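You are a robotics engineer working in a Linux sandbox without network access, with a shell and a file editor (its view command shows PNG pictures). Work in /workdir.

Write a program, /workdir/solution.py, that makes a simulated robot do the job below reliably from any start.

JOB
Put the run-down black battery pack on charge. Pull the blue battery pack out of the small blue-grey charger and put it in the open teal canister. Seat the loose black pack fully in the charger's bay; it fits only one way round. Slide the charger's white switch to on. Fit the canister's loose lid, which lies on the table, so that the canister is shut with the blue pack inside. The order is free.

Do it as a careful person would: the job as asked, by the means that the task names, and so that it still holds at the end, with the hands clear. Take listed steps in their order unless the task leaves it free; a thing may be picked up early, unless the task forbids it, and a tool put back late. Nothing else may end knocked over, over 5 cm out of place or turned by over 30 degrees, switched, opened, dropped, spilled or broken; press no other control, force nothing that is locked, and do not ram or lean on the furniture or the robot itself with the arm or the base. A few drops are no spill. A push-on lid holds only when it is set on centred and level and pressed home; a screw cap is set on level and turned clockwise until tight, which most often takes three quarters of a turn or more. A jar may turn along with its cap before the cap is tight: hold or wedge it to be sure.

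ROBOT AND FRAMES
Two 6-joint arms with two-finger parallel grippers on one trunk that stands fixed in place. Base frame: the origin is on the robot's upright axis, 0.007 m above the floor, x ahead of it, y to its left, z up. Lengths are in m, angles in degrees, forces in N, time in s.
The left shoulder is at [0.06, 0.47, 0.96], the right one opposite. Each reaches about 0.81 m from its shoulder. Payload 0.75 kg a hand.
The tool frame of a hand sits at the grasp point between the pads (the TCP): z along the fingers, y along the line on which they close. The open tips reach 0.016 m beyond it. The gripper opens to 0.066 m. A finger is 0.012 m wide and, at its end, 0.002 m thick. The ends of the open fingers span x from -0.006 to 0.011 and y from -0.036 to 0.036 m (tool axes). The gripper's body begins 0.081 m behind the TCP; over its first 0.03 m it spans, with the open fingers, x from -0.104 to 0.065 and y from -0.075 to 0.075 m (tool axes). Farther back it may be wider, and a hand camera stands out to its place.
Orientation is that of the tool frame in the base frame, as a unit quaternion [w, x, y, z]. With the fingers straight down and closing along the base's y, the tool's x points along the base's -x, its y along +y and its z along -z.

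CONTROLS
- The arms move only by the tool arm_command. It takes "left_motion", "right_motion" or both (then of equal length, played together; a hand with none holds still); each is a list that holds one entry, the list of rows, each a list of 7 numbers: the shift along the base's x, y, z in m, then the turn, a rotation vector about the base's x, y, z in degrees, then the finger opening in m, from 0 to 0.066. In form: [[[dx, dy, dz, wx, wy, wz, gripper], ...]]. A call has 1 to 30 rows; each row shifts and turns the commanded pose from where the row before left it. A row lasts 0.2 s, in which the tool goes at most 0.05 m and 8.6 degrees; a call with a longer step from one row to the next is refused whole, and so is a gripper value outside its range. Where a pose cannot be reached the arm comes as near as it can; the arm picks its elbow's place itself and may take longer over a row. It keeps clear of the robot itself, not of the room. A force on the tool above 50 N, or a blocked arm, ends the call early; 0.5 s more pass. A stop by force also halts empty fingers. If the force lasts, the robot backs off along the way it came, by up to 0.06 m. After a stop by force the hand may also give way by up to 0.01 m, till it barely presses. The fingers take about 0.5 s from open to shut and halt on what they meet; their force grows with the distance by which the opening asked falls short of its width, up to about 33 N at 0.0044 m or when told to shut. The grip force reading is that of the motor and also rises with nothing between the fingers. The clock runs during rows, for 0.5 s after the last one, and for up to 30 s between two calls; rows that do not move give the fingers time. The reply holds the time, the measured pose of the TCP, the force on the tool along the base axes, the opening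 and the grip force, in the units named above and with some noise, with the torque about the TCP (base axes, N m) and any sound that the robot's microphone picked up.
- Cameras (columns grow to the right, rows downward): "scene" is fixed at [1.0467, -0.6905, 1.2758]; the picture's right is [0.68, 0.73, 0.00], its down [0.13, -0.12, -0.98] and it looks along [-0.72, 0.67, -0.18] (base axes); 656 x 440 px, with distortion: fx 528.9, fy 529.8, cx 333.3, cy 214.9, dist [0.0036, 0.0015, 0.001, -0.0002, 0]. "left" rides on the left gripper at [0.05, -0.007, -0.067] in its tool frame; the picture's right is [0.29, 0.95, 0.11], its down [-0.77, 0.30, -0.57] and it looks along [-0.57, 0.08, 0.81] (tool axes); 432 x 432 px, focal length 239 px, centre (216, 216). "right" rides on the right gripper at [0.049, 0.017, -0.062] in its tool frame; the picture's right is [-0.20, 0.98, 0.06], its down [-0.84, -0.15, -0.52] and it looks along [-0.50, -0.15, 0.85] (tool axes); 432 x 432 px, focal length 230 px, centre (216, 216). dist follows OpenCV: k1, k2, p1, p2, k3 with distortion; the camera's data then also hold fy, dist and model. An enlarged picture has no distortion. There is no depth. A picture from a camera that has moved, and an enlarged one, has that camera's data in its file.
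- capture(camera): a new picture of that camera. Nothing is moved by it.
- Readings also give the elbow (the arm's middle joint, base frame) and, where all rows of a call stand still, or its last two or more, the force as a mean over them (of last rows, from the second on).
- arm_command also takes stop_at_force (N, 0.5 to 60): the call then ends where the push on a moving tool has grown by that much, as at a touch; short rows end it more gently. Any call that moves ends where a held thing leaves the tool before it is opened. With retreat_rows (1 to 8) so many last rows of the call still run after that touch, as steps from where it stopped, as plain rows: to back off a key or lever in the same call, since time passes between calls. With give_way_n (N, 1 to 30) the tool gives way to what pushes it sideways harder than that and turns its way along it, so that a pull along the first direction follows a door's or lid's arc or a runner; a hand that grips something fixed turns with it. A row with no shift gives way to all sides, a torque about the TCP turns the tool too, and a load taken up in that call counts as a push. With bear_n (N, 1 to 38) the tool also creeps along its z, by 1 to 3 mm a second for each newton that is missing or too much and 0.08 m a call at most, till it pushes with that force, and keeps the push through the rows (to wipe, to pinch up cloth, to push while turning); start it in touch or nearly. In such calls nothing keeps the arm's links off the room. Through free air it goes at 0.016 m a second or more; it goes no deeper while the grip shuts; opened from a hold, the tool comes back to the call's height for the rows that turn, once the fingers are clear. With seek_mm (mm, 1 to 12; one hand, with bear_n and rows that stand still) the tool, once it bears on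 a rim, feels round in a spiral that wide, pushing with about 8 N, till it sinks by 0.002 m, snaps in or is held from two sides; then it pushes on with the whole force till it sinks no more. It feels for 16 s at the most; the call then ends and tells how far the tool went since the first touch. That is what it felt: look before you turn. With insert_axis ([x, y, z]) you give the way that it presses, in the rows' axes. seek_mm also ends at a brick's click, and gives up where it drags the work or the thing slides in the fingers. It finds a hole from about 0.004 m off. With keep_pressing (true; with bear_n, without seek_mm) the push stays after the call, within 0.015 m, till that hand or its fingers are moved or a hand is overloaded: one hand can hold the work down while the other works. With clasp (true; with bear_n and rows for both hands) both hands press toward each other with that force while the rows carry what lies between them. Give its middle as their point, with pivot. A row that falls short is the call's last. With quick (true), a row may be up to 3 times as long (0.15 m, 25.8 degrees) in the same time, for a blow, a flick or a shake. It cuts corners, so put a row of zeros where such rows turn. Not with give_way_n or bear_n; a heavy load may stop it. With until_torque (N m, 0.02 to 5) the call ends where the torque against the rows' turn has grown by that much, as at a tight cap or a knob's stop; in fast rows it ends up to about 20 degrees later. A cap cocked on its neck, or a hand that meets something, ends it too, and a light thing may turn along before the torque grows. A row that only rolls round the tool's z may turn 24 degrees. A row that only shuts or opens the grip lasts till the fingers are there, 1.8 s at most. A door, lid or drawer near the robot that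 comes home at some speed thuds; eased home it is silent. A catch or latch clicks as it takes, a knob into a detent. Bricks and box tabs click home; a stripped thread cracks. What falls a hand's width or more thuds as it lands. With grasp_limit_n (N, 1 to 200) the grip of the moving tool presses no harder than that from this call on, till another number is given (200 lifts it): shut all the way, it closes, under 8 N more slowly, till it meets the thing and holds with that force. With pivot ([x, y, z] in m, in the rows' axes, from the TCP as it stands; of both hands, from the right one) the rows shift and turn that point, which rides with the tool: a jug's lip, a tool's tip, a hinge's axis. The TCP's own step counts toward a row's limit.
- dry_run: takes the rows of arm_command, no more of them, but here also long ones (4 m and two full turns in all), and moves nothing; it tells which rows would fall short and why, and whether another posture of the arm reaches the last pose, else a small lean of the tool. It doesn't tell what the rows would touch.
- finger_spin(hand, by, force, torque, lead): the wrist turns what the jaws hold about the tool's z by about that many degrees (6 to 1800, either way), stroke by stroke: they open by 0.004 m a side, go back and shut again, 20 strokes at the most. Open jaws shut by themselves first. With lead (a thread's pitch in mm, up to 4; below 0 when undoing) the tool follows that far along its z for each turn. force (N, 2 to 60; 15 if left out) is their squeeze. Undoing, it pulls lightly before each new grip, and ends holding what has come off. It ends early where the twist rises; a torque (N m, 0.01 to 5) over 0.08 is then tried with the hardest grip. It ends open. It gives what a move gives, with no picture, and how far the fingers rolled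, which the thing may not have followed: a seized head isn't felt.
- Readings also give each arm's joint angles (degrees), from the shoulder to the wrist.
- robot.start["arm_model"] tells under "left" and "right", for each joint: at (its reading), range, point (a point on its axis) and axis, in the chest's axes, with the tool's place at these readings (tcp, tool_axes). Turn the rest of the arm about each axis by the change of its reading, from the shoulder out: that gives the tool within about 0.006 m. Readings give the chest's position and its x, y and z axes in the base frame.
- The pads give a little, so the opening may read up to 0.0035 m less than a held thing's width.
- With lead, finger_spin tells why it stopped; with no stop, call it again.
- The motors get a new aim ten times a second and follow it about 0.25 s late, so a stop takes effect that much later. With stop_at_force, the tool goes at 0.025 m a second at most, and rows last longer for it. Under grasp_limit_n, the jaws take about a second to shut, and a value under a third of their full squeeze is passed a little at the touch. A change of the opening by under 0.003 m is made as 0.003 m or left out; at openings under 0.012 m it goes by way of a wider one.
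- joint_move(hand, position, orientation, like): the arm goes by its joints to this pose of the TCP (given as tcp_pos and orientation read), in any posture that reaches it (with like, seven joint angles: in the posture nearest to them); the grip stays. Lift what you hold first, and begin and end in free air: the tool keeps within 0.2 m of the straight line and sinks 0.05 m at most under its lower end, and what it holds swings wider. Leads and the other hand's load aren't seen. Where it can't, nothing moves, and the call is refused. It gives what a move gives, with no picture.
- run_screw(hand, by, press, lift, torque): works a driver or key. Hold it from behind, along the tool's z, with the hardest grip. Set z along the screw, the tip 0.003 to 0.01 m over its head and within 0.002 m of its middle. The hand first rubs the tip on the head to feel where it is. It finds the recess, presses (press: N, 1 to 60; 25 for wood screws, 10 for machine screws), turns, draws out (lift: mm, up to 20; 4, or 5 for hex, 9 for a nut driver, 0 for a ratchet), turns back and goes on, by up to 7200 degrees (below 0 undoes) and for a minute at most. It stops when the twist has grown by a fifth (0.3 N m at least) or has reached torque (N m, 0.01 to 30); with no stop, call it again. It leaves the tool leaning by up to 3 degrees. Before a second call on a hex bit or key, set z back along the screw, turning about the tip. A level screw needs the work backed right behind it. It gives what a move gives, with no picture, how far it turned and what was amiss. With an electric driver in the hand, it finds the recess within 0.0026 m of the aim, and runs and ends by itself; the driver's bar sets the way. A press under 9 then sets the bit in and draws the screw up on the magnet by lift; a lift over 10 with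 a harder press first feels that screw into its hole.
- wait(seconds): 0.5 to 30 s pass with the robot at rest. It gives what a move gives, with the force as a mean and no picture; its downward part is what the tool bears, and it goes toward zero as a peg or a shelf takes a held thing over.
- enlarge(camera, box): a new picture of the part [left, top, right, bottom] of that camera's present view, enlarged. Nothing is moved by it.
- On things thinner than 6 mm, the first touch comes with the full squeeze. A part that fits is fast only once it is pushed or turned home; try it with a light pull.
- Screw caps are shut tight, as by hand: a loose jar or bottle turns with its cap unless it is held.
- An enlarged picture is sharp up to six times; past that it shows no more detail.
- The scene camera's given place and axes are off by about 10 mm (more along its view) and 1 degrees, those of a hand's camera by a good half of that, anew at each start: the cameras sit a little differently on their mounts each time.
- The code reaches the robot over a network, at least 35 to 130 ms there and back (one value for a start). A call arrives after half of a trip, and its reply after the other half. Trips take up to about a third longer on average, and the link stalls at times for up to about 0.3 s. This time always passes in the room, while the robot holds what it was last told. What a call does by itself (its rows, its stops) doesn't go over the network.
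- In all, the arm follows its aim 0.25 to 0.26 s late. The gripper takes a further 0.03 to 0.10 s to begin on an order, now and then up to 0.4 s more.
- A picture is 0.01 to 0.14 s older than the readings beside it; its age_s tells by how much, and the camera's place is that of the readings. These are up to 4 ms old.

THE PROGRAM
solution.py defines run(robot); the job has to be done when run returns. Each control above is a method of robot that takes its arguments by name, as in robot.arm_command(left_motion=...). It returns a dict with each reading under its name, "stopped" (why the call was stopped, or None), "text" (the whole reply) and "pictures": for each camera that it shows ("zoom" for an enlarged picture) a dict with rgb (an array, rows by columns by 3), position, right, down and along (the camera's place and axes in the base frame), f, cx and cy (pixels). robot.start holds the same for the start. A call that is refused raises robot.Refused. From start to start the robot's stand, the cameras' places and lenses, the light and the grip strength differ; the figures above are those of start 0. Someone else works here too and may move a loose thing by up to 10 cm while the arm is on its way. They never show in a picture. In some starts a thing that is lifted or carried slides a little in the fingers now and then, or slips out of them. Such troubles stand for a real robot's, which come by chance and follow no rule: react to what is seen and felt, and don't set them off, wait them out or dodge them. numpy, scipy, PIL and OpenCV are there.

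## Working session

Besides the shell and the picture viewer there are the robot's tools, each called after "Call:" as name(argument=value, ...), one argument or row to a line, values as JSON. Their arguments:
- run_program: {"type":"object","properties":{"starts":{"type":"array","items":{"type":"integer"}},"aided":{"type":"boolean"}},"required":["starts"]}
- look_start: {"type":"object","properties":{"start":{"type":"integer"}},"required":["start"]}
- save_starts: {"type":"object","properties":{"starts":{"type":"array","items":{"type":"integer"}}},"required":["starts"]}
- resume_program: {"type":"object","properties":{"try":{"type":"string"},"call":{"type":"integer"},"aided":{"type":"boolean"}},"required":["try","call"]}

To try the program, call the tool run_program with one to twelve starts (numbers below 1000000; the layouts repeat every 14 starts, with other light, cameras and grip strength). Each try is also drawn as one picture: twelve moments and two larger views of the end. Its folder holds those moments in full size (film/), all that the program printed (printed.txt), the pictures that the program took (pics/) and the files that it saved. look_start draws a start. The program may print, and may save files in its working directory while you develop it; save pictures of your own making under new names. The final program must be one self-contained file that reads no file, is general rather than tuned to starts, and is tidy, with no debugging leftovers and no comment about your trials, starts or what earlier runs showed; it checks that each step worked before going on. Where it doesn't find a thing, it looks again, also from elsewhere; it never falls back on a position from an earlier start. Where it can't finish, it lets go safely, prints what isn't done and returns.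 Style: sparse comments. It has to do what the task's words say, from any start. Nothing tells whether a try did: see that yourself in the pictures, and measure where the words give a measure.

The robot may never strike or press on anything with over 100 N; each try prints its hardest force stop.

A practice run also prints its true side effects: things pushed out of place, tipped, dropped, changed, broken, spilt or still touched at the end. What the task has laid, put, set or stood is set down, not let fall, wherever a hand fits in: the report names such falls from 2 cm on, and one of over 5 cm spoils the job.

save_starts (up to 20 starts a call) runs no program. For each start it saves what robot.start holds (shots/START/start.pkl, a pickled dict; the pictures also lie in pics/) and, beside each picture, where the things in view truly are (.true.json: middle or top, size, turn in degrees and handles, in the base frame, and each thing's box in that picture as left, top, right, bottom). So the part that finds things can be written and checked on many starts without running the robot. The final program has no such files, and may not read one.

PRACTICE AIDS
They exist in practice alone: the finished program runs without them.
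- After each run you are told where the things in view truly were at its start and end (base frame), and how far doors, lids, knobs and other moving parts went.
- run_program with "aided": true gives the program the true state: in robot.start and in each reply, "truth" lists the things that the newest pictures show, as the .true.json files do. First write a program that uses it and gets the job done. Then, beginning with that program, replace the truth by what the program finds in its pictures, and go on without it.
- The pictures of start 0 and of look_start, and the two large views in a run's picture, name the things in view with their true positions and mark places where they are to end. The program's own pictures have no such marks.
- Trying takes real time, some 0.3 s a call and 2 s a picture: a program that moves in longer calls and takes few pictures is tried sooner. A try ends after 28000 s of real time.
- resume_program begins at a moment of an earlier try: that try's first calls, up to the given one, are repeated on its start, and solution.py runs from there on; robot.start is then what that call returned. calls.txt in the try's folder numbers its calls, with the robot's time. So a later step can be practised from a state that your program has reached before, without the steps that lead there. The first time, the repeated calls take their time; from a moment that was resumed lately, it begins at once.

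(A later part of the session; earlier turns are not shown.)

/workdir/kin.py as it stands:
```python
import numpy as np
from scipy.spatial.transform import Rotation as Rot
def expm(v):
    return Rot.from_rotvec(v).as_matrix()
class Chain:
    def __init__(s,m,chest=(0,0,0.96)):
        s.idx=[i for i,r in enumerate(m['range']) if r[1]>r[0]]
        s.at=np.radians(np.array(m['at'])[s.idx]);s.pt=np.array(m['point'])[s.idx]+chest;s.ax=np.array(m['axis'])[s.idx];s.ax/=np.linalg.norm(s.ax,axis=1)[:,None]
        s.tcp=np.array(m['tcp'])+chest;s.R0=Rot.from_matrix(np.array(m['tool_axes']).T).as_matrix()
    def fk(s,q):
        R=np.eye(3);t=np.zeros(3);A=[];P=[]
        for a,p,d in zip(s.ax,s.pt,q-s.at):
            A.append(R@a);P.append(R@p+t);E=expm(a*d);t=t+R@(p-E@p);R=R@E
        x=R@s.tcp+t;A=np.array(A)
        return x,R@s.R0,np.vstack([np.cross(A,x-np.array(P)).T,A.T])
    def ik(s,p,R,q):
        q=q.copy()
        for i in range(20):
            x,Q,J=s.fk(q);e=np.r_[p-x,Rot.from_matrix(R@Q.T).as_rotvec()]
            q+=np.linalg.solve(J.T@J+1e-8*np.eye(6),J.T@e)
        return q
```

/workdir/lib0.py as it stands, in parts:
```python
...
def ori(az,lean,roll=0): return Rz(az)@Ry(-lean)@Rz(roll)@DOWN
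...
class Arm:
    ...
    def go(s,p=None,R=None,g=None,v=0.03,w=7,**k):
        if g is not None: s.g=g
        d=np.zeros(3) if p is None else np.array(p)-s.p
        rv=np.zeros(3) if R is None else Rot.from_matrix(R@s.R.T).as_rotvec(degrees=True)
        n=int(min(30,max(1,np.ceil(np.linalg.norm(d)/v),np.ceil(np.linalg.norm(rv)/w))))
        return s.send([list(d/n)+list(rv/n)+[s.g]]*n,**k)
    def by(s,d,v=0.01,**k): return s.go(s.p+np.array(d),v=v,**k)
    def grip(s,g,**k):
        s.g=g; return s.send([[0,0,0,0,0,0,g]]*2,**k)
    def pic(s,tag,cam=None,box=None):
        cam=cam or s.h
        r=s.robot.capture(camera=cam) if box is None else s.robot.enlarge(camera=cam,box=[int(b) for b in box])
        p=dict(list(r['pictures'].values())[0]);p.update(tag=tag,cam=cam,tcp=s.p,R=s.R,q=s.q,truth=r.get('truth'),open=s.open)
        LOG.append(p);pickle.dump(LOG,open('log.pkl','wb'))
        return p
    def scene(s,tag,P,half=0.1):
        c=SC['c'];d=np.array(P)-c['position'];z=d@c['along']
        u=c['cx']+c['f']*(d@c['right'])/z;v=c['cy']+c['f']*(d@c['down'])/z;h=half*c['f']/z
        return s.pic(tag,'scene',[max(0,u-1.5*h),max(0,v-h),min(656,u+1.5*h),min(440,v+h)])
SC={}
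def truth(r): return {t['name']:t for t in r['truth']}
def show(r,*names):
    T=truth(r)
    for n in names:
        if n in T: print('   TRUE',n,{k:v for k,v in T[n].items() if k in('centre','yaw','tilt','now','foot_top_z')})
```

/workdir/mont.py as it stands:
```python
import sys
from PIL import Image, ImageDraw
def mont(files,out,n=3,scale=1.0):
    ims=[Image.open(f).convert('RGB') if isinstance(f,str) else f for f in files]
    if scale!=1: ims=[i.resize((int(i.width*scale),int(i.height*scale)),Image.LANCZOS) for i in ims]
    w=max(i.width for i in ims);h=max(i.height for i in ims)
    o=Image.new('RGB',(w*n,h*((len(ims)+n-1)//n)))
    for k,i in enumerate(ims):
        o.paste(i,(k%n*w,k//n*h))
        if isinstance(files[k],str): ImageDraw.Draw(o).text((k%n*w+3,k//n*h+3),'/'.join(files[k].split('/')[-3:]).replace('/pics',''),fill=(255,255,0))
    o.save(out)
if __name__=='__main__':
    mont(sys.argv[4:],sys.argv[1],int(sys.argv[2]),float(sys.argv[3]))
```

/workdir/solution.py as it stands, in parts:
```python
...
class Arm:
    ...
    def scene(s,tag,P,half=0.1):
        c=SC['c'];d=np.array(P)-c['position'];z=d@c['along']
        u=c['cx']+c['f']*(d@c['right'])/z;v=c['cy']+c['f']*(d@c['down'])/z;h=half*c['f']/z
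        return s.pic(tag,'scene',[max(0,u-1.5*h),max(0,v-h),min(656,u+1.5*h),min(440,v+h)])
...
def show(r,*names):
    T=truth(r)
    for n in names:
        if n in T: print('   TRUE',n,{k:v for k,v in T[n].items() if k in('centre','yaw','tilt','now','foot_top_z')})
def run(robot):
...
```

View /workdir/pics/b.png

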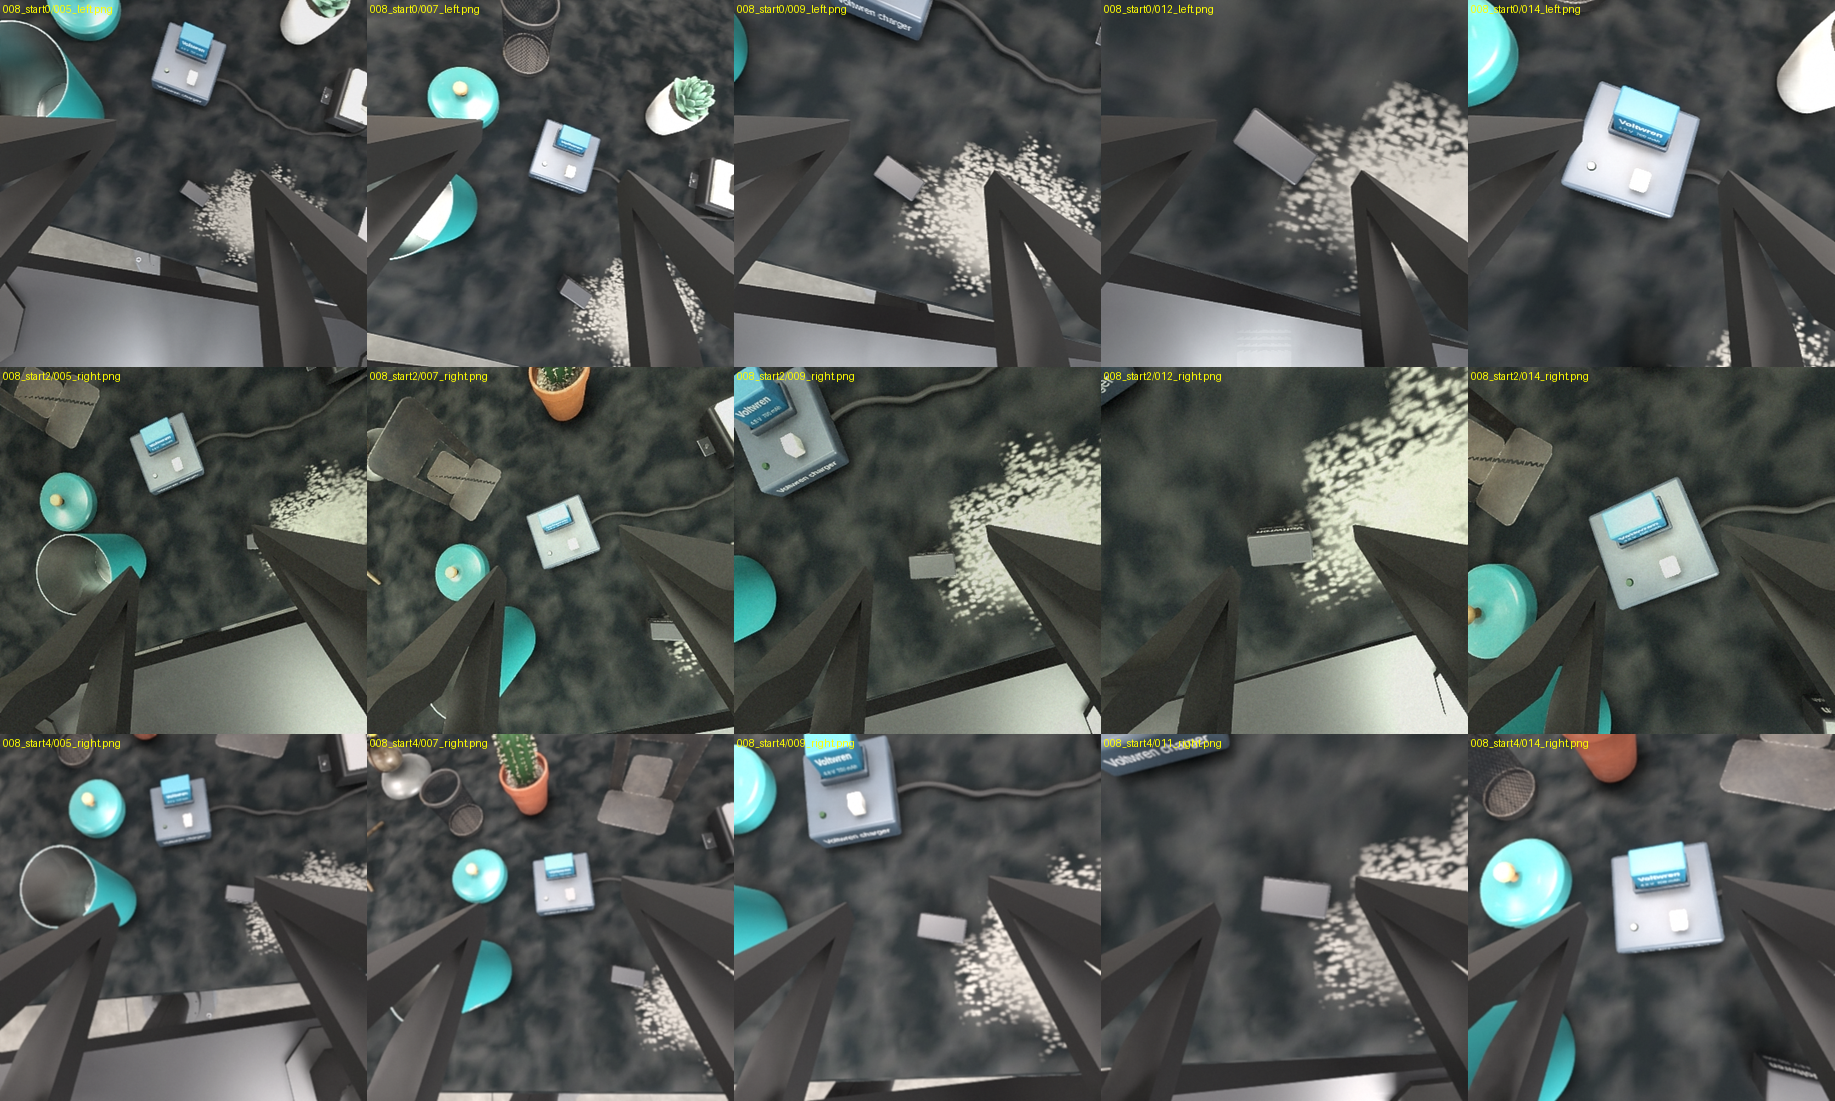

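```bash
cd /workdir
mkdir -p src; cat > src/10_base.py <<'E'
"""Swaps the pack in the charger, switches the charger on and shuts the old pack in the canister."""
import itertools

import cv2
import numpy as np
from scipy.spatial.transform import Rotation

X, Y, Z = np.eye(3)
OPEN = 0.066
TIP = 0.016


class Trouble(Exception):
    """A step did not work."""


def unit(v):
    return v / (np.linalg.norm(v, axis=-1, keepdims=True) + 1e-12)


def turn(vector):
    return Rotation.from_rotvec(vector).as_matrix()


def about(axis, degrees):
    return turn(np.radians(degrees) * np.asarray(axis))


def rotvec(R):
    return Rotation.from_matrix(R).as_rotvec()


def swing(a, b):
    """The smallest rotation that takes direction a to direction b."""
    axis = np.cross(a, b)
    return turn(unit(axis) * np.arctan2(np.linalg.norm(axis), a @ b))


def wrap(degrees, period=360):
    return (degrees + period / 2) % period - period / 2


def heading(v):
    return np.degrees(np.arctan2(v[1], v[0]))


def angle(a, b):
    return np.degrees(np.arccos(np.clip(unit(a) @ unit(b), -1, 1)))


class Pose:
    """A frame; calling it maps its own points to those of its parent."""

    def __init__(self, p=(0, 0, 0), R=np.eye(3)):
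        self.p, self.R = np.array(p, float), np.array(R, float)

    def __call__(self, points):
        return np.asarray(points) @ self.R.T + self.p

    def __matmul__(self, other):
        return Pose(self(other.p), self.R @ other.R)

    def inv(self):
        return Pose(-self.R.T @ self.p, self.R.T)

    def shifted(self, d):
        return Pose(self.p + d, self.R)

    def turned(self, R, centre):
        return Pose(centre + R @ (self.p - centre), R @ self.R)

    @property
    def yaw(self):
        return heading(self.R[:, 1]) - 90

    @property
    def tilt(self):
        return angle(self.R[:, 2], Z)


E
cat > src/20_fit.py <<'E'
# ---------------------------------------------------------------- pictures and edge fitting

class View:
    """A picture with its pinhole camera."""

    def __init__(self, picture):
        rgb = np.ascontiguousarray(picture["rgb"], dtype=np.uint8)
        self.f, self.c = picture["f"], np.array([picture["cx"], picture["cy"]]) - 0.5
        if "dist" in picture:
            K = np.array([[self.f, 0, self.c[0]], [0, picture.get("fy", self.f), self.c[1]], [0, 0, 1]])
            flat = K.copy()
            flat[1, 1] = self.f
            rgb = cv2.undistort(rgb, K, np.array(picture["dist"], float), None, flat)
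        axes = np.column_stack([picture[k] for k in ("right", "down", "along")])
        self.pose = Pose(picture["position"], Rotation.from_matrix(axes).as_matrix())
        self.rgb = rgb
        self.tone = cv2.GaussianBlur(np.sqrt(rgb.astype(np.float32) + 20) * 20, (0, 0), 0.7)
        self.hidden = np.zeros(rgb.shape[:2], np.uint8)

    def project(self, points):
        q = (np.asarray(points) - self.pose.p) @ self.pose.R
        return q[..., :2] / np.maximum(q[..., 2:], 1e-3) * self.f + self.c

    def rays(self, uv):
        q = (np.asarray(uv, float) - self.c) / self.f
        return np.concatenate([q, np.ones_like(q[..., :1])], -1) @ self.pose.R.T

    def at_height(self, uv, z):
        d = self.rays(uv)
        return self.pose.p + d * (z - self.pose.p[2]) / np.minimum(d[..., 2:], -1e-3)

    def shows(self, uv, border=3):
        h, w = self.hidden.shape
        u, v = np.clip(uv[..., 0], -1, w).astype(int), np.clip(uv[..., 1], -1, h).astype(int)
        inside = (u >= border) & (u < w - border) & (v >= border) & (v < h - border)
        return inside & (self.hidden[np.clip(v, 0, h - 1), np.clip(u, 0, w - 1)] == 0)

    def outline(self, points, margin=0):
        mask = np.zeros_like(self.hidden)
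        hull = cv2.convexHull(np.clip(self.project(points), -9000, 9000).round().astype(np.int32))
        cv2.fillConvexPoly(mask, hull, 1)
        if margin:
            cv2.polylines(mask, [hull], True, 1, 2 * margin)
        return mask


def sample(image, uv):
    flat = uv.reshape(-1, 2).astype(np.float32)
    grid = np.zeros((-(-len(flat) // 512) * 512, 2), np.float32)
    grid[:len(flat)] = np.clip(flat, -9000, 9000)
    out = cv2.remap(image, grid.reshape(-1, 512, 2), None, cv2.INTER_LINEAR, borderMode=cv2.BORDER_REPLICATE)
    return out.reshape(len(grid), -1)[:len(flat)].reshape(uv.shape[:-1] + image.shape[2:])


def edge_rows(points, tangents, weight):
    """Edges are rows of point, tangent and weight."""
    return np.column_stack([points, np.broadcast_to(tangents, points.shape), np.broadcast_to(weight, len(points))])


def line(a, b, n):
    return a + np.outer((np.arange(n) + 0.5) / n, np.subtract(b, a))


class Box:
    """A box with rounded edges."""

    def __init__(self, low, high, radius, weight=1.0, crease=0.3, foot=0.5):
        self.mid, self.half = np.add(low, high) / 2, np.subtract(high, low) / 2
        self.radius, self.weight, self.crease, self.foot = radius, weight, crease, foot

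    def corners(self):
        return self.mid + self.half * np.array(list(itertools.product((-1, 1), repeat=3)))

    def edges(self, eye):
        rows, core, axes = [], self.half - self.radius, np.eye(3)
        for k, si, sj in itertools.product(range(3), (-1, 1), (-1, 1)):
            i, j = (k + 1) % 3, (k + 2) % 3
            ni, nj = si * axes[i], sj * axes[j]
            centre = self.mid + ni * core[i] + nj * core[j]
            reach = np.linalg.norm(eye - centre)
            facing = sorted(((eye - centre) @ n - self.radius) / reach for n in (ni, nj))
            if facing[1] <= 0 or 0 < facing[0] < 0.12:
                continue
            if facing[0] > 0:
                out, weight = unit(ni + nj), self.crease
            else:
                out = unit(np.cross(axes[k], eye - centre))
                out, weight = out * np.sign(out @ (ni + nj)), self.foot if (ni + nj)[2] < 0 else 1.0
            span = axes[k] * (core[k] - 0.0005)
            count = int(np.clip(core[k] / 0.0012, 4, 24))
            rows.append(edge_rows(line(centre - span, centre + span, count) + out * self.radius,
                                  axes[k], weight * self.weight))
        return np.vstack(rows) if rows else np.zeros((0, 7))

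    def hides(self, eye, points):
        d = points - eye + 1e-9
        half = self.half + 0.0004
        a, b = (self.mid - half - eye) / d, (self.mid + half - eye) / d
        enter, leave = np.minimum(a, b).max(1), np.maximum(a, b).min(1)
        return (enter < leave) & (enter < 0.985)


class Model:
    """A rigid thing made of parts that hide each other."""

    def __init__(self, *parts):
        self.parts = parts

    def edges(self, eye):
        rows = []
        for part in self.parts:
            e = part.edges(eye)
            for other in self.parts:
                if other is not part and len(e):
                    e = e[~other.hides(eye, e[:, :3])]
            rows.append(e[e[:, 6] > 0])
        return np.vstack(rows)


def match_edges(view, model, pose, reach):
    """For each visible model edge point: its place, its normal in the picture, the offset to the seen edge, weights."""
    e = model.edges(pose.inv()(view.pose.p))
    e = e[view.shows(view.project(pose(e[:, :3])))]
    if not len(e):
        return np.zeros((0, 3)), np.zeros((0, 2)), np.zeros(0), np.zeros(0), np.zeros(0)
    points = pose(e[:, :3])
    uv = view.project(points)
    along = unit(view.project(pose(e[:, :3] + 1e-4 * e[:, 3:6])) - uv)
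    normal = along[:, ::-1] * [1, -1]
    steps = np.arange(-reach - 1, reach + 1.01, 0.5)
    grid = uv[:, None] + steps[:, None] * normal[:, None]
    profile = np.mean([sample(view.tone, grid + k * along[:, None]) for k in (-2, -1, 0, 1, 2)], 0)
    slope = np.linalg.norm(profile[:, 2:] - profile[:, :-2], axis=2)
    left, mid, right = slope[:, :-2], slope[:, 1:-1], slope[:, 2:]
    steps = steps[2:-2]
    peaks = np.where((mid >= left) & (mid > right), mid, 0)
    best = np.arange(len(e)), np.argmax(np.sqrt(peaks) * np.exp(-0.7 * (steps / reach) ** 2), 1)
    bend = np.minimum(left[best] - 2 * mid[best] + right[best], -1e-6)
    offset = steps[best[1]] + np.clip(0.25 * (left[best] - right[best]) / bend, -0.25, 0.25)
    return points, normal, offset, e[:, 6], np.clip((peaks[best] - 1.5) / 5, 0, 1)


def fit(views, model, start, slack, reaches=(6, 4, 3, 2, 2, 1.5)):
    """Moves the model onto the pictures' edges.

    slack: how far the start may be off, in m along and in degrees about the base axes.
    The result carries `score`, the share of the visible edges that were found, and `count`.
    """
    views = views if isinstance(views, list) else [views]
    prior = np.diag(1 / np.r_[slack[:3], np.radians(slack[3:])] ** 2)
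    pose = Pose(start.p, start.R)
    for reach in reaches:
        rows = []
        for view in views:
            points, normal, offset, weight, strength = match_edges(view, model, pose, reach)
            q = (points - view.pose.p) @ view.pose.R
            inward = -(normal * q[:, :2]).sum(1) / q[:, 2]
            g = (np.column_stack([normal, inward]) * view.f / q[:, 2:]) @ view.pose.R.T
            rows.append(np.column_stack([g, np.cross(points - pose.p, g), offset, weight * strength]))
        rows = np.vstack(rows)
        J, offset, weight = rows[:, :6], rows[:, 6], rows[:, 7]
        drift = np.r_[pose.p - start.p, rotvec(pose.R @ start.R.T)]
        step = np.zeros(6)
        for scale in reach * np.array([1, 0.6, 0.4, 0.3, 0.3]):
            w = weight / (1 + ((offset - J @ step) / scale) ** 2) ** 2 / reach ** 2
            step = np.linalg.solve(J.T @ (J * w[:, None]) + prior, J.T @ (w * offset) - prior @ drift)
        pose = Pose(pose.p + step[:3], turn(step[3:]) @ pose.R)
    found = total = 0
    for view in views:
        _, _, offset, weight, strength = match_edges(view, model, pose, 2.5)
        found += (weight * strength * np.exp(-0.5 * offset ** 2)).sum()
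        total += weight.sum()
    pose.score, pose.count = found / max(total, 1), total
    return pose


E
cat > tools.py <<'E'
import glob,pickle,json,sys,os
exec(''.join(open(f).read() for f in sorted(glob.glob('/workdir/src/*.py'))))
from PIL import Image
from mont import mont
np.set_printoptions(precision=4,suppress=True,linewidth=200)
def loadpic(f):
    p=json.load(open(f.replace('.png','.json')));p['rgb']=np.array(Image.open(f).convert('RGB'));return p
def draw(view,items,k=2,crop=None,text=None):
    im=cv2.resize(view.rgb,None,fx=k,fy=k,interpolation=cv2.INTER_CUBIC);allp=[]
    for n,(m,p) in enumerate(items):
        if p is None: continue
        e=m.edges(p.inv()(view.pose.p));uv=view.project(p(e[:,:3]));ok=view.shows(uv)
        for u,o in zip(uv,ok):
            if np.abs(u).max()<3000: cv2.circle(im,tuple(int(round(x)) for x in (u+0.5)*k-0.5),1 if k>1 else 0,[(255,0,0),(255,255,0),(255,0,255),(0,255,0)][n%4] if o else (0,0,255),-1)
        allp+=list(uv[ok])
    if crop and allp:
        c=((np.min(allp,0)+np.max(allp,0))/2*k).astype(int);x=int(np.clip(c[0]-crop//2,0,max(0,im.shape[1]-crop)));y=int(np.clip(c[1]-crop//2,0,max(0,im.shape[0]-crop)));im=np.ascontiguousarray(im[y:y+crop,x:x+crop])
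    if text: cv2.putText(im,text,(3,14),0,0.45,(255,255,0),1)
    return Image.fromarray(im)
def tpose(truth,name,mid=False):
    for t in truth or []:
        if t['name']==name: return Pose([t['centre'][0],t['centre'][1],t['centre'][2] if mid else t['foot_top_z'][0]],about(Z,t['yaw']+90))
E
cat > t1.py <<'E'
from tools import *
def mk(P):
    return Model(Box([-.05,-.05,0],[.05,.05,P['h']],P['r']),Box([P['bx']-P['cx'],-P['cy'],P['h']-.002],[P['bx']+P['cx'],P['cy'],P['ch']],.001,foot=0),
      Box([P['bx']-P['px'],-P['py'],P['pz']-.03],[P['bx']+P['px'],P['py'],P['pz']],.002,foot=0),Box([P['sx']-P['sw'],P['sy']-P['sl'],P['h']],[P['sx']+P['sw'],P['sy']+P['sl'],P['sh']],.002))
P=dict(h=.03,r=.003,bx=.02,cx=.0165,cy=.0275,ch=.038,px=.012,py=.023,pz=.0637,sx=-.028,sy=-.012,sw=.008,sl=.007,sh=.044)
T=Pose([.59,-.219,.892],about(Z,-6))
V=[View(loadpic(f)) for f in ['runs/002_start1/pics/001_zoom.png','runs/002_start1/pics/010_zoom.png']]
ims=[]
for v in V:
    p=fit(v,mk(P),T,[.02]*3+[3]*3,(60,40,30,20,12,8,6,4,3,3));print(p.p,p.yaw,p.tilt,p.score)
    ims.append(draw(v,[(mk(P),p)],2,860))
mont(ims,'pics/a.png',2)
E
python3 t1.py
```

```text
[ 0.5833 -0.2167  0.8928] -5.782557445057051 0.3169278819216957 0.21739850651271903
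[ 0.5945 -0.2195  0.8919] -3.0103950205590877 0.3214133686215298 0.7935987798244679
```

View /workdir/pics/a.png

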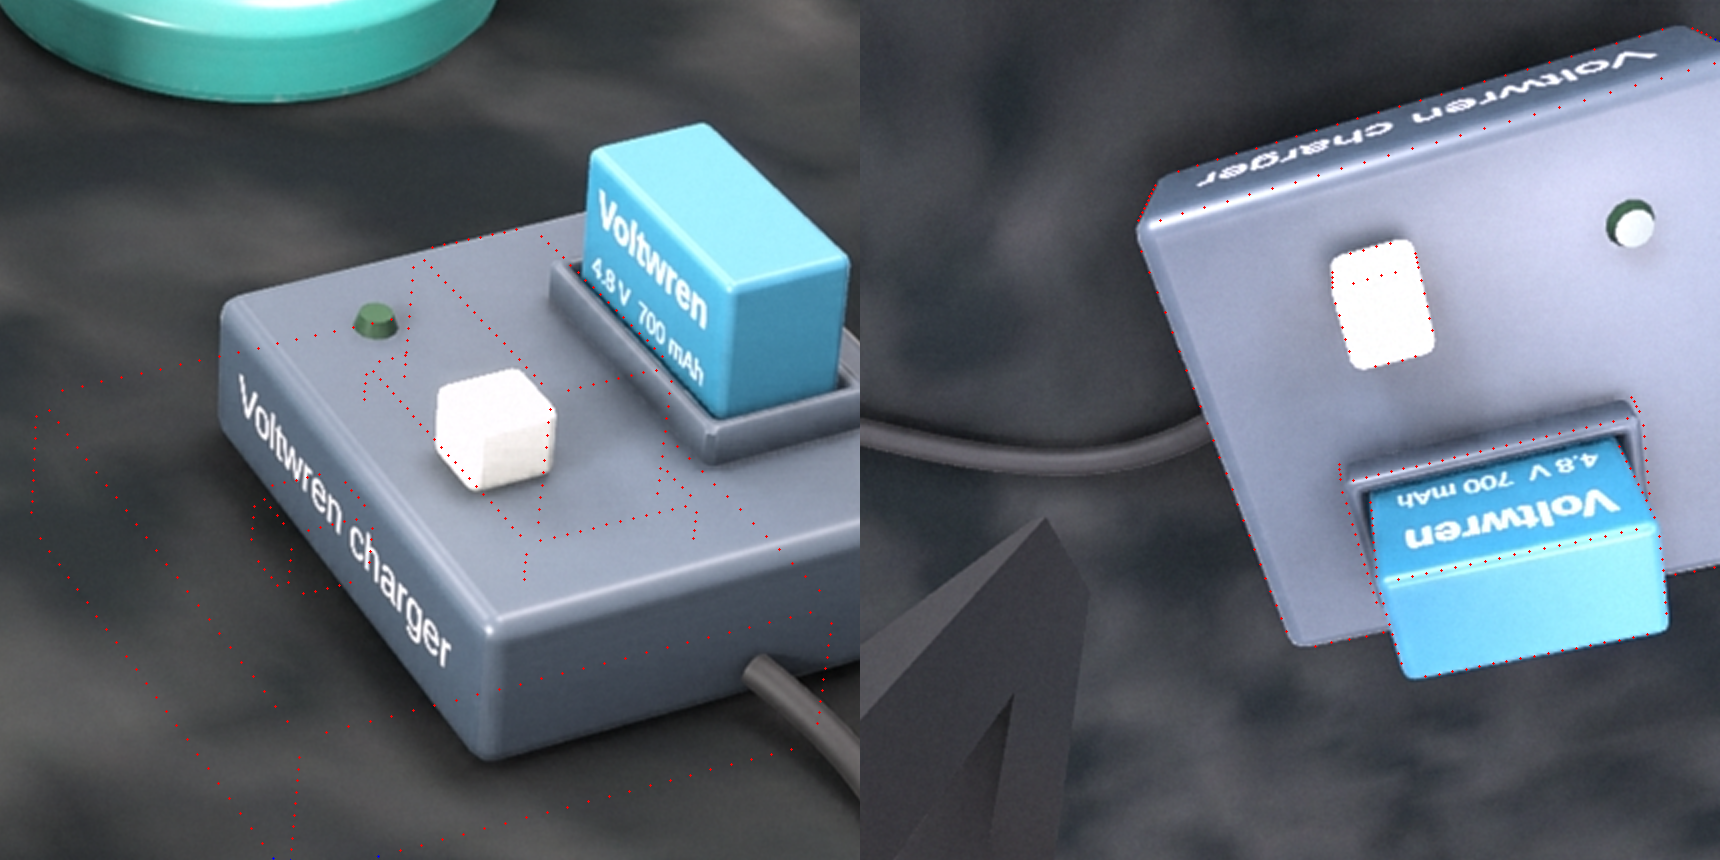

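```bash
cd /workdir; cat runs/007_start15/pics/000_scene.json; cat > main.py <<E
def run(robot):
    c=$(cat runs/007_start15/pics/000_scene.json)
    SC['c']={k:np.array(v) for k,v in c.items()}
    T=truth(robot.start)
    b=np.array(T['blue battery pack']['centre']);az=T['blue battery pack']['yaw']+90
    cn=np.array(T['canister']['centre']);cn[2]=1.027
    a=Arm(robot,'right');a.g=0
    def sh(): show(a.r,'battery charger','blue battery pack')
    a.by([0.003,0,0.03],v=0.003);sh()
    a.by([-0.03,0,0.05]);sh()
    a.scene('bay',b-[0,0,0.01],0.03)
    a.go([0.50,-0.23,1.06],ori(az,40,180));a.pic('bay');a.pic('bayz',box=[130,20,330,220])
    a.go([0.45,-0.30,1.2],ori(az,40,180));
    a.go([0.45,-0.40,1.3],ori(-60,95,180));a.scene('under',a.p,0.035)
    a.go([0.45,-0.42,1.3],ori(-85,120,180));a.scene('under',a.p,0.035)
    a.go([0.42,-0.2,1.15],ori(20,40,180));sh()
    a.go(cn+[-0.008,-0.008,0.06],ori(30,30,180));a.go(cn+[-0.008,-0.008,0.05],ori(30,30,180));a.pic('can')
    a.go(cn+[-0.008,-0.008,-0.01],ori(30,16,180),v=0.01);a.go(cn+[-0.008,-0.008,-0.01],ori(30,16,180));a.pic('can');sh()
    a.go(cn+[-0.008,-0.008,-0.05],ori(30,10,180),v=0.01);sh()
    for i in range(9):
        a.by([0,0,-0.005],v=0.003);sh();show(a.r,'canister')
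        if a.F[2]>11: break
    a.scene('can',cn,0.1);a.pic('can')
    a.grip(0.052);sh();a.grip(0.052);sh();a.pic('can')
E
cat lib0.py main.py > solution.py
```

```text
{"position": [0.4773, -0.7782, 1.2787], "right": [0.9989, 0.0459, 0.0], "down": [0.0132, -0.2883, -0.9575], "along": [-0.0439, 0.9564, -0.2886], "f": 547.4, "cx": 347.7, "cy": 211.3, "fy": 546.2, "dist": [-0.0145, 0.0024, 0.0004, -0.001, 0], "model": "radial", "age_s": 0.027}
```

Call:
resume_program(
  try="007_start15",
  call=29,
  aided=true,
)

```text
start 15: the program ran to its end; ended at 62 s after 25 calls; force stops 0; side effects: tin is still touched; picture: runs/009_start15/film.png
truly, at the start (base frame, m): battery charger middle [0.59, -0.219, 0.911], turned -96.0 degrees; blue battery pack middle [0.61, -0.221, 0.941], turned -96.0 degrees; canister middle [0.468, -0.045, 0.96], turned -96.0 degrees; black battery pack middle [0.423, -0.259, 0.907], turned -95.0 degrees; charger bay top [0.61, -0.221, 0.926], turned -96.0 degrees; charger switch middle [0.56, -0.228, 0.929], slid to 0.0 (shut 0.0, open 0.014); wooden word sign middle [0.642, 0.509, 0.943], turned -109.0 degrees; battery charger cord middle [0.553, -0.43, 0.904]
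truly, at the end (base frame, m): battery charger middle [0.564, -0.219, 0.911], turned -97.0 degrees; blue battery pack middle [0.45, -0.051, 0.911], turned -69.0 degrees; canister middle [0.468, -0.046, 0.96], turned -97.0 degrees; black battery pack middle [0.423, -0.259, 0.907], turned -95.0 degrees; charger bay top [0.584, -0.221, 0.926], turned -97.0 degrees; charger switch middle [0.535, -0.227, 0.929], slid to 0.0 (shut 0.0, open 0.014); lid middle [0.639, -0.028, 0.914], turned -87.0 degrees; battery charger cord middle [0.541, -0.432, 0.904]; wooden word sign middle [0.642, 0.509, 0.943], turned -109.0 degrees; bookend middle [0.834, -0.271, 0.97], turned -101.0 degrees
truly, parts that move: charger switch slides from 0 (shut) to 14 (open) mm: 0 at the start, 0 to 0 on the way, 0 at the end; pig spring turns from -25 (shut) to 25 (open) degrees: -0 at the start, -0 to -0 on the way, -0 at the end; yellow pig body turns from -22 (shut) to 22 (open) degrees: 0 at the start, 0 to 0 on the way, 0 at the end
 0.93]}
   TRUE blue battery pack {'centre': [0.397, -0.205, 1.143], 'yaw': -73.0, 'tilt': 20, 'foot_top_z': [1.124, 1.161]}
t49.0 d [ 0.0429  0.149  -0.0588] p [ 0.4606 -0.0542  1.0843] q [  49.4   26.3   53.2  -10.2   71.9 -159.8] F [-14.6 -18.2 -11.5] o 0.0416 32.3  
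t49.8 d [-0.0006  0.0012 -0.0073] p [ 0.4595 -0.0515  1.0788] q [  49.6   26.4   54.1  -10.2   70.9 -159.6] F [4.4 4.9 6.9] o 0.0416 32.1  
t51.9 d [ 0.0005 -0.0015 -0.0618] p [ 0.4594 -0.0523  1.0176] q [  48.    37.1   44.    -4.9   83.5 -162.3] F [-18.8 -20.2  -9.4] o 0.0416 32.5  
t52.6 d [ 0.0006 -0.0007 -0.0006] p [ 0.4597 -0.0524  1.0166] q [  47.9   37.6   43.4   -4.9   84.1 -162.3] F [-19.1 -20.7  -9.6] o 0.0416 32.4  
   TRUE battery charger {'centre': [0.564, -0.219, 0.911], 'yaw': -97.0, 'tilt': 0, 'foot_top_z': [0.892, 0.93]}
   TRUE blue battery pack {'centre': [0.442, -0.06, 1.02], 'yaw': -62.0, 'tilt': 4, 'foot_top_z': [1.004, 1.036]}
t54.1 d [ 0.0003 -0.0006 -0.0396] p [ 0.4617 -0.0501  1.0096] q [  47.4   40.    40.    -3.4   86.4 -163.2] F [-6.4 -2.8 19.1] o 0.0416 32.3  
   TRUE battery charger {'centre': [0.564, -0.219, 0.911], 'yaw': -97.0, 'tilt': 0, 'foot_top_z': [0.892, 0.93]}
   TRUE blue battery pack {'centre': [0.444, -0.058, 1.014], 'yaw': -62.0, 'tilt': 6, 'foot_top_z': [0.997, 1.03]}
t55.1 d [ 0.     0.    -0.005] p [ 0.4628 -0.0489  1.0087] q [  47.4   39.7   40.8   -3.2   85.3 -163.4] F [15.2 19.9 35. ] o 0.0416 32.7  
   TRUE battery charger {'centre': [0.564, -0.219, 0.911], 'yaw': -97.0, 'tilt': 0, 'foot_top_z': [0.892, 0.93]}
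   TRUE blue battery pack {'centre': [0.444, -0.057, 1.013], 'yaw': -61.0, 'tilt': 5, 'foot_top_z': [0.996, 1.03]}
   TRUE canister {'centre': [0.468, -0.045, 0.96], 'yaw': -97.0, 'tilt': 0, 'foot_top_z': [0.892, 1.027]}
t61.1 d [0. 0. 0.] p [ 0.4635 -0.0497  1.0093] q [  47.2   39.5   41.1   -3.1   85.  -163.4] F [14.1 17.  33.2] o 0.0446 0.0  ['heard: thud']
   TRUE battery charger {'centre': [0.564, -0.219, 0.911], 'yaw': -97.0, 'tilt': 0, 'foot_top_z': [0.892, 0.93]}
   TRUE blue battery pack {'centre': [0.45, -0.051, 0.911], 'yaw': -69.0, 'tilt': 0, 'foot_top_z': [0.896, 0.926]}
t62.0 d [0. 0. 0.] p [ 0.4635 -0.0497  1.0093] q [  47.2   39.5   41.1   -3.1   85.  -163.4] F [14.4 17.4 33.3] o 0.0446 0.0  
   TRUE battery charger {'centre': [0.564, -0.219, 0.911], 'yaw': -97.0, 'tilt': 0, 'foot_top_z': [0.892, 0.93]}
   TRUE blue battery pack {'centre': [0.45, -0.051, 0.911], 'yaw': -69.0, 'tilt': 0, 'foot_top_z': [0.896, 0.926]}
```

```bash
cd /workdir; python3 mont.py pics/b.png 4 0.75 $(ls runs/009_start15/pics/*zoom.png | tail -5) $(ls runs/009_start15/pics/*right.png | tail -4 | head -3)
```

```text
(no output)
```

View /workdir/pics/b.png

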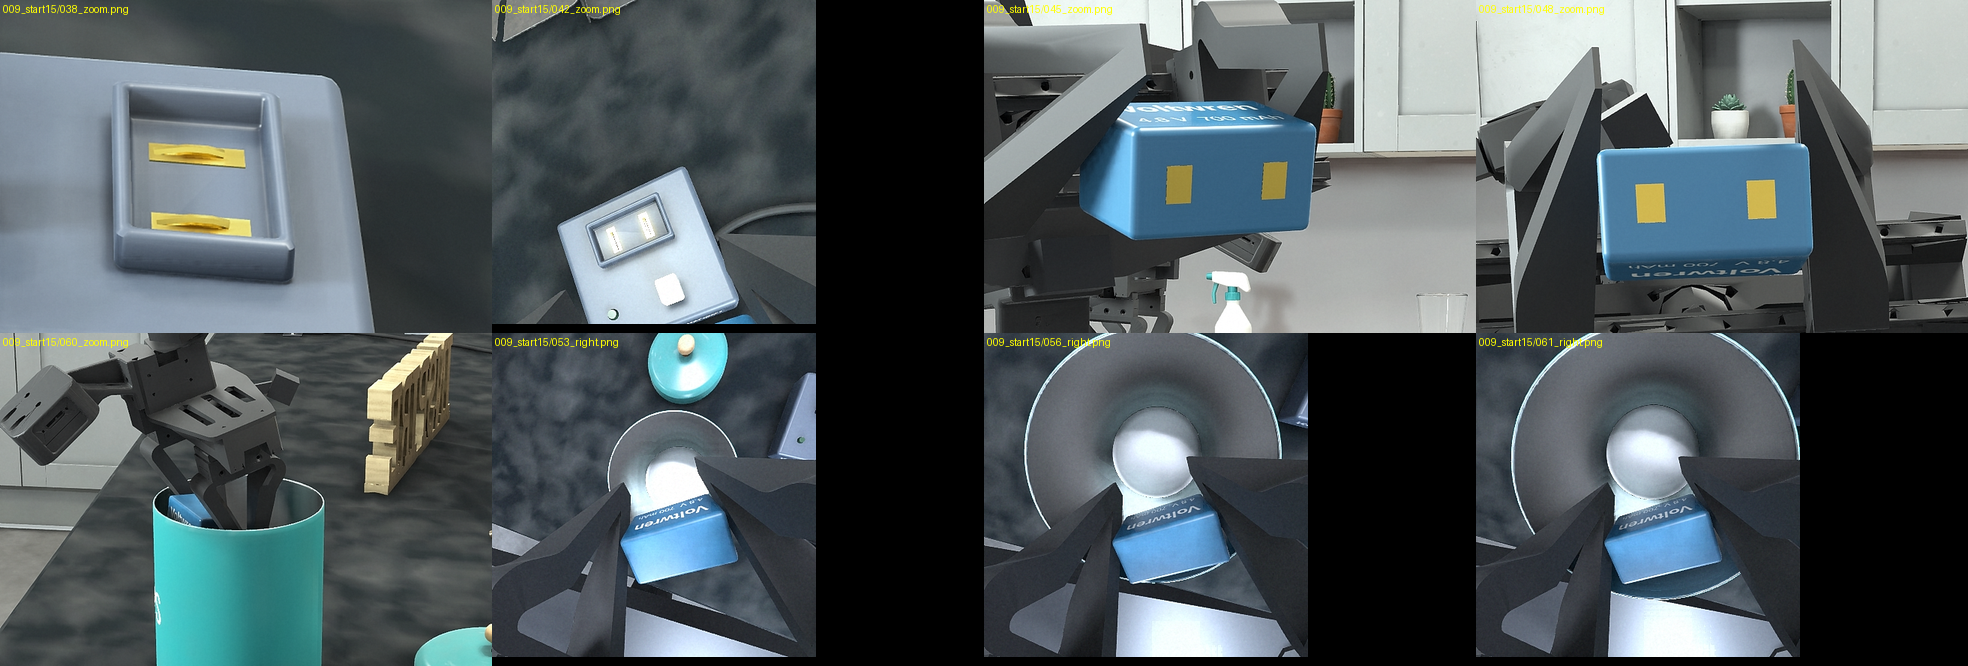

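```bash
cd /workdir
cat > t1.py <<'E'
from tools import *
def mk(P):
    return Model(Box([-.05,-.05,0],[.05,.05,P['h']],P['r']),Box([P['bx']-P['cx'],-P['cy'],P['h']-.002],[P['bx']+P['cx'],P['cy'],P['ch']],.001,foot=0),
      Box([P['bx']-P['px'],-P['py'],P['pz']-.03],[P['bx']+P['px'],P['py'],P['pz']],P['pr'],foot=0),Box([P['sx']-P['sw'],P['sy']-P['sl'],P['h']],[P['sx']+P['sw'],P['sy']+P['sl'],P['sh']],.002))
P=dict(h=.03,r=.003,bx=.02,cx=.016,cy=.027,ch=.038,px=.012,py=.023,pz=.0637,pr=.002,sx=-.028,sy=-.012,sw=.008,sl=.007,sh=.044)
T=Pose([.59,-.219,.892],about(Z,-6))
V=[View(loadpic(f)) for f in ['runs/002_start1/pics/001_zoom.png','runs/002_start1/pics/010_zoom.png']]
T0=T.shifted(V[0].at_height([368,115],.956)-T([.02,0,.064]))
PS=[fit(v,mk(P),t,[.02]*3+[3]*3,(30,20,12,8,6,4,3,3)) for v,t in zip(V,[T0,T])]
def sc(P): return [fit(v,mk(P),p,[.02]*3+[3]*3,(3,2.5)) for v,p in zip(V,PS)]
best=0
for st in (.0005,.00025,.00025):
    for k in P:
        for s in (1,-1):
            while 1:
                Q=dict(P);Q[k]+=s*st;r=sc(Q);b=sum(p.score for p in r)
                if b>best+1e-3: best=b;P=Q;PS=r
                else: break
print({k:round(v,4) for k,v in P.items()},[p.score for p in PS])
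M=mk(P)
for s in [0,2,4]:
    print(s)
    for i,p in enumerate(pickle.load(open(f'runs/008_start{s}/log.pkl','rb'))[:17]):
        if p['tag']=='black': continue
        v=View(p);T=tpose(p['truth'],'battery charger')
        c=[fit(v,M,T.turned(turn(np.radians([a,b,0])),p['tcp']),[.01]*3+[4]*3,(16,10,6,4,3,2,2,1.5)) for a in (-3,0,3) for b in (-3,0,3)]
        f=max(c,key=lambda f:f.score)
        true=T@f.inv()@Pose(p['tcp'],p['R'])
        print(' ',p['tag'],'%.2f'%f.score,((true.p-p['tcp'])*1e3).round(1),np.degrees(rotvec(true.R@p['R'].T)).round(1),p['q'][[0,1,3,4,5,6]])
E
python3 t1.py
```

```text
{'h': 0.0297, 'r': 0.0035, 'bx': 0.02, 'cx': 0.0155, 'cy': 0.0267, 'ch': 0.0375, 'px': 0.012, 'py': 0.023, 'pz': 0.0637, 'pr': 0.002, 'sx': -0.028, 'sy': -0.012, 'sw': 0.008, 'sl': 0.007, 'sh': 0.044} [np.float64(0.8229406857643121), np.float64(0.8787861634558145)]
0
  survey 0.90 [-4.  -6.8 -1.1] [-1.5 -1.7  0.7] [  52.2    4.6   69.9  -24.8   80.9 -134.8]
  survey 0.90 [-0.7 -9.4  3.2] [-0.6 -0.9  0.1] [  38.7    4.3   77.8  -26.8   60.3 -140.2]
  ch 0.88 [-2.9 -8.6 -0.3] [-1.4 -1.   0.5] [  39.3   22.5   78.1  -32.5   46.1 -129.7]
  ch 0.83 [-4.  -8.4 -1.4] [-1.6 -1.8  0.5] [  39.2   28.    70.9  -33.9   47.  -129.2]
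  ch 0.86 [-2.1 -8.4 -0.3] [-1.4 -0.8  0.4] [  37.2   28.9   71.1  -32.8   45.9 -130.6]
  ch 0.88 [-2.4 -8.4 -0.3] [-1.3 -1.1  0.4] [  36.3   28.9   71.3  -31.7   45.5 -132.1]
  ch 0.89 [-3.6 -8.7 -0.2] [-1.6 -1.1  0.3] [  36.4   25.9   78.4  -36.1   36.3 -130.6]
  ch 0.89 [-2.5 -8.8 -0.3] [-1.5 -0.5  0.2] [  36.2   25.9   77.9  -36.5   36.  -130.1]
  ch 0.89 [-3.4 -9.1 -1. ] [-1.5 -0.9  0.2] [  36.8   25.5   81.3  -39.1   35.8 -126.3]
  ch 0.87 [-2.4 -8.8 -0.2] [-1.5 -0.6  0.2] [  36.7   26.4   75.5  -36.3   38.5 -129.6]
  ch 0.89 [-2.7 -8.8 -0.1] [-1.6 -0.5  0.2] [  36.8   26.9   76.3  -37.5   37.6 -128.1]
  ch 0.90 [-3.6 -9.2 -0.7] [-1.6 -0.7  0.1] [  37.1   24.9   81.1  -43.8   33.4 -122.9]
  ch 0.89 [-4.  -9.  -1.1] [-1.6 -1.   0.1] [  37.1   25.    79.7  -41.9   33.9 -125. ]
  ch 0.87 [-2.9 -7.9 -0.1] [-1.5 -1.2  0.5] [  36.1   27.    73.5  -28.9   42.1 -137.9]
  ch 0.84 [-2.5 -8.1 -0.1] [-1.5 -0.9  0.5] [  35.9   27.7   73.   -29.3   41.6 -137.4]
2
  survey 0.94 [ 11.2 -12.4  -0.2] [ 0.2  3.4 -2.4] [  53.3    6.4   67.4  -27.2   84.4 -129.7]
  survey 0.85 [-8.8 -8.9 -6.8] [-0.  -1.4 -3. ] [  45.7   12.2   67.1  -32.7   68.2 -131.3]
  ch 0.51 [ 5.9 -8.4 -2.1] [-2.1 -1.2 -3.7] [  42.    19.9   81.5  -37.4   49.8 -120.8]
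  ch 0.91 [ 12.7 -15.1   0.1] [ 0.6  2.8 -3.9] [  39.6   22.    79.8  -37.2   46.4 -123.4]
  ch 0.91 [ 12.9 -14.5   0.3] [ 0.2  2.8 -3.8] [  39.4   26.2   76.   -36.3   46.7 -124.7]
  ch 0.94 [ 12.4 -14.3   0.1] [ 0.3  2.7 -3.7] [  39.5   25.1   74.3  -36.3   47.3 -124.7]
  ch 0.40 [ 6.   6.7 -1. ] [-2.9 -1.8 -3.3] [  41.4   26.7   76.8  -46.1   47.9 -112.3]
  ch 0.59 [ 10.1 -13.4  -7. ] [ 0.6  2.3 -4.1] [  41.2   26.6   76.   -46.    47.8 -112.1]
  ch 0.43 [ 7.2  5.1 -4.2] [-2.2 -0.9 -3.7] [  42.3   25.3   78.3  -45.5   47.4 -112.7]
  ch 0.95 [ 12.6 -16.3   0.9] [ 0.6  2.5 -4.1] [  40.5   25.2   76.7  -44.    47.  -115.4]
  ch 0.50 [3.4 4.7 0.5] [ 1.1 -3.6 -4. ] [  40.7   26.7   77.2  -44.7   46.6 -114.5]
  ch 0.49 [6.5 3.2 0.1] [ 1.3 -1.7 -4.3] [  42.2   25.5   79.   -51.    46.7 -107.6]
  ch 0.62 [ -0.2 -12.7   1.2] [-1.9 -5.4 -3.2] [  41.7   24.4   79.7  -50.5   46.7 -108.6]
  ch 0.94 [ 12.  -15.7  -0.1] [ 0.7  2.6 -3.8] [  40.9   27.1   71.8  -38.9   52.3 -119.7]
  ch 0.93 [ 12.1 -15.4   0.3] [ 0.3  2.6 -3.8] [  40.5   27.3   72.5  -38.8   51.9 -119. ]
4
  survey 0.87 [-2.1 13.  -0.1] [-0.1 -2.5  1.6] [  42.3   -8.5   85.6  -25.5   78.9 -133.5]
  survey 0.90 [-5.7 14.1  1.1] [-0.6 -2.5  1.7] [  34.8   -0.6   84.1  -30.2   61.8 -134.6]
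  ch 0.87 [-5.3 14.  -0.9] [-0.2 -2.1  2.3] [  29.    14.8   88.8  -35.    43.5 -127.1]
  ch 0.89 [-6.5 14.5 -0.3] [-0.4 -2.8  2.3] [  26.4   18.    85.4  -32.5   40.8 -132.4]
  ch 0.87 [-5.1 15.  -0.8] [-0.4 -2.9  2.3] [  26.8   21.4   82.9  -32.8   41.  -131.7]
  ch 0.82 [-4.2 14.6  0.1] [-0.5 -2.2  2.2] [  27.    20.5   81.1  -33.    41.4 -131.4]
  ch 0.87 [-4.4 15.9 -1.6] [-0.2 -1.8  2.7] [  29.    21.7   84.2  -44.9   41.1 -116.2]
  ch 0.85 [-5.3 16.2 -1.7] [-0.3 -2.4  2.7] [  28.7   21.7   83.5  -44.4   40.8 -117.2]
  ch 0.36 [ 0.7  3.2 -2.2] [-5.8  3.1  3.2] [  30.    20.4   85.5  -44.4   40.6 -116.8]
  ch 0.85 [-4.6 16.  -1.3] [-0.6 -2.   2.5] [  28.1   20.5   83.4  -41.9   40.5 -120.6]
  ch 0.87 [-4.4 15.5 -0.6] [-0.4 -2.2  2.6] [  28.2   21.8   84.3  -42.5   39.7 -119.7]
  ch 0.82 [-4.7 16.7 -1.6] [-0.3 -1.8  2.8] [  29.7   20.5   86.7  -49.8   39.1 -111.8]
  ch 0.91 [-5.7 17.6 -2.2] [-0.6 -1.9  2.8] [  29.    19.7   87.2  -49.3   39.1 -112.8]
  ch 0.85 [-3.7 14.7 -0.8] [-0.6 -2.4  2.5] [  28.5   22.5   79.2  -36.1   46.3 -125.1]
  ch 0.89 [-3.3 14.8 -0.7] [-0.4 -1.8  2.3] [  28.1   22.5   80.3  -36.9   45.3 -124.4]
```

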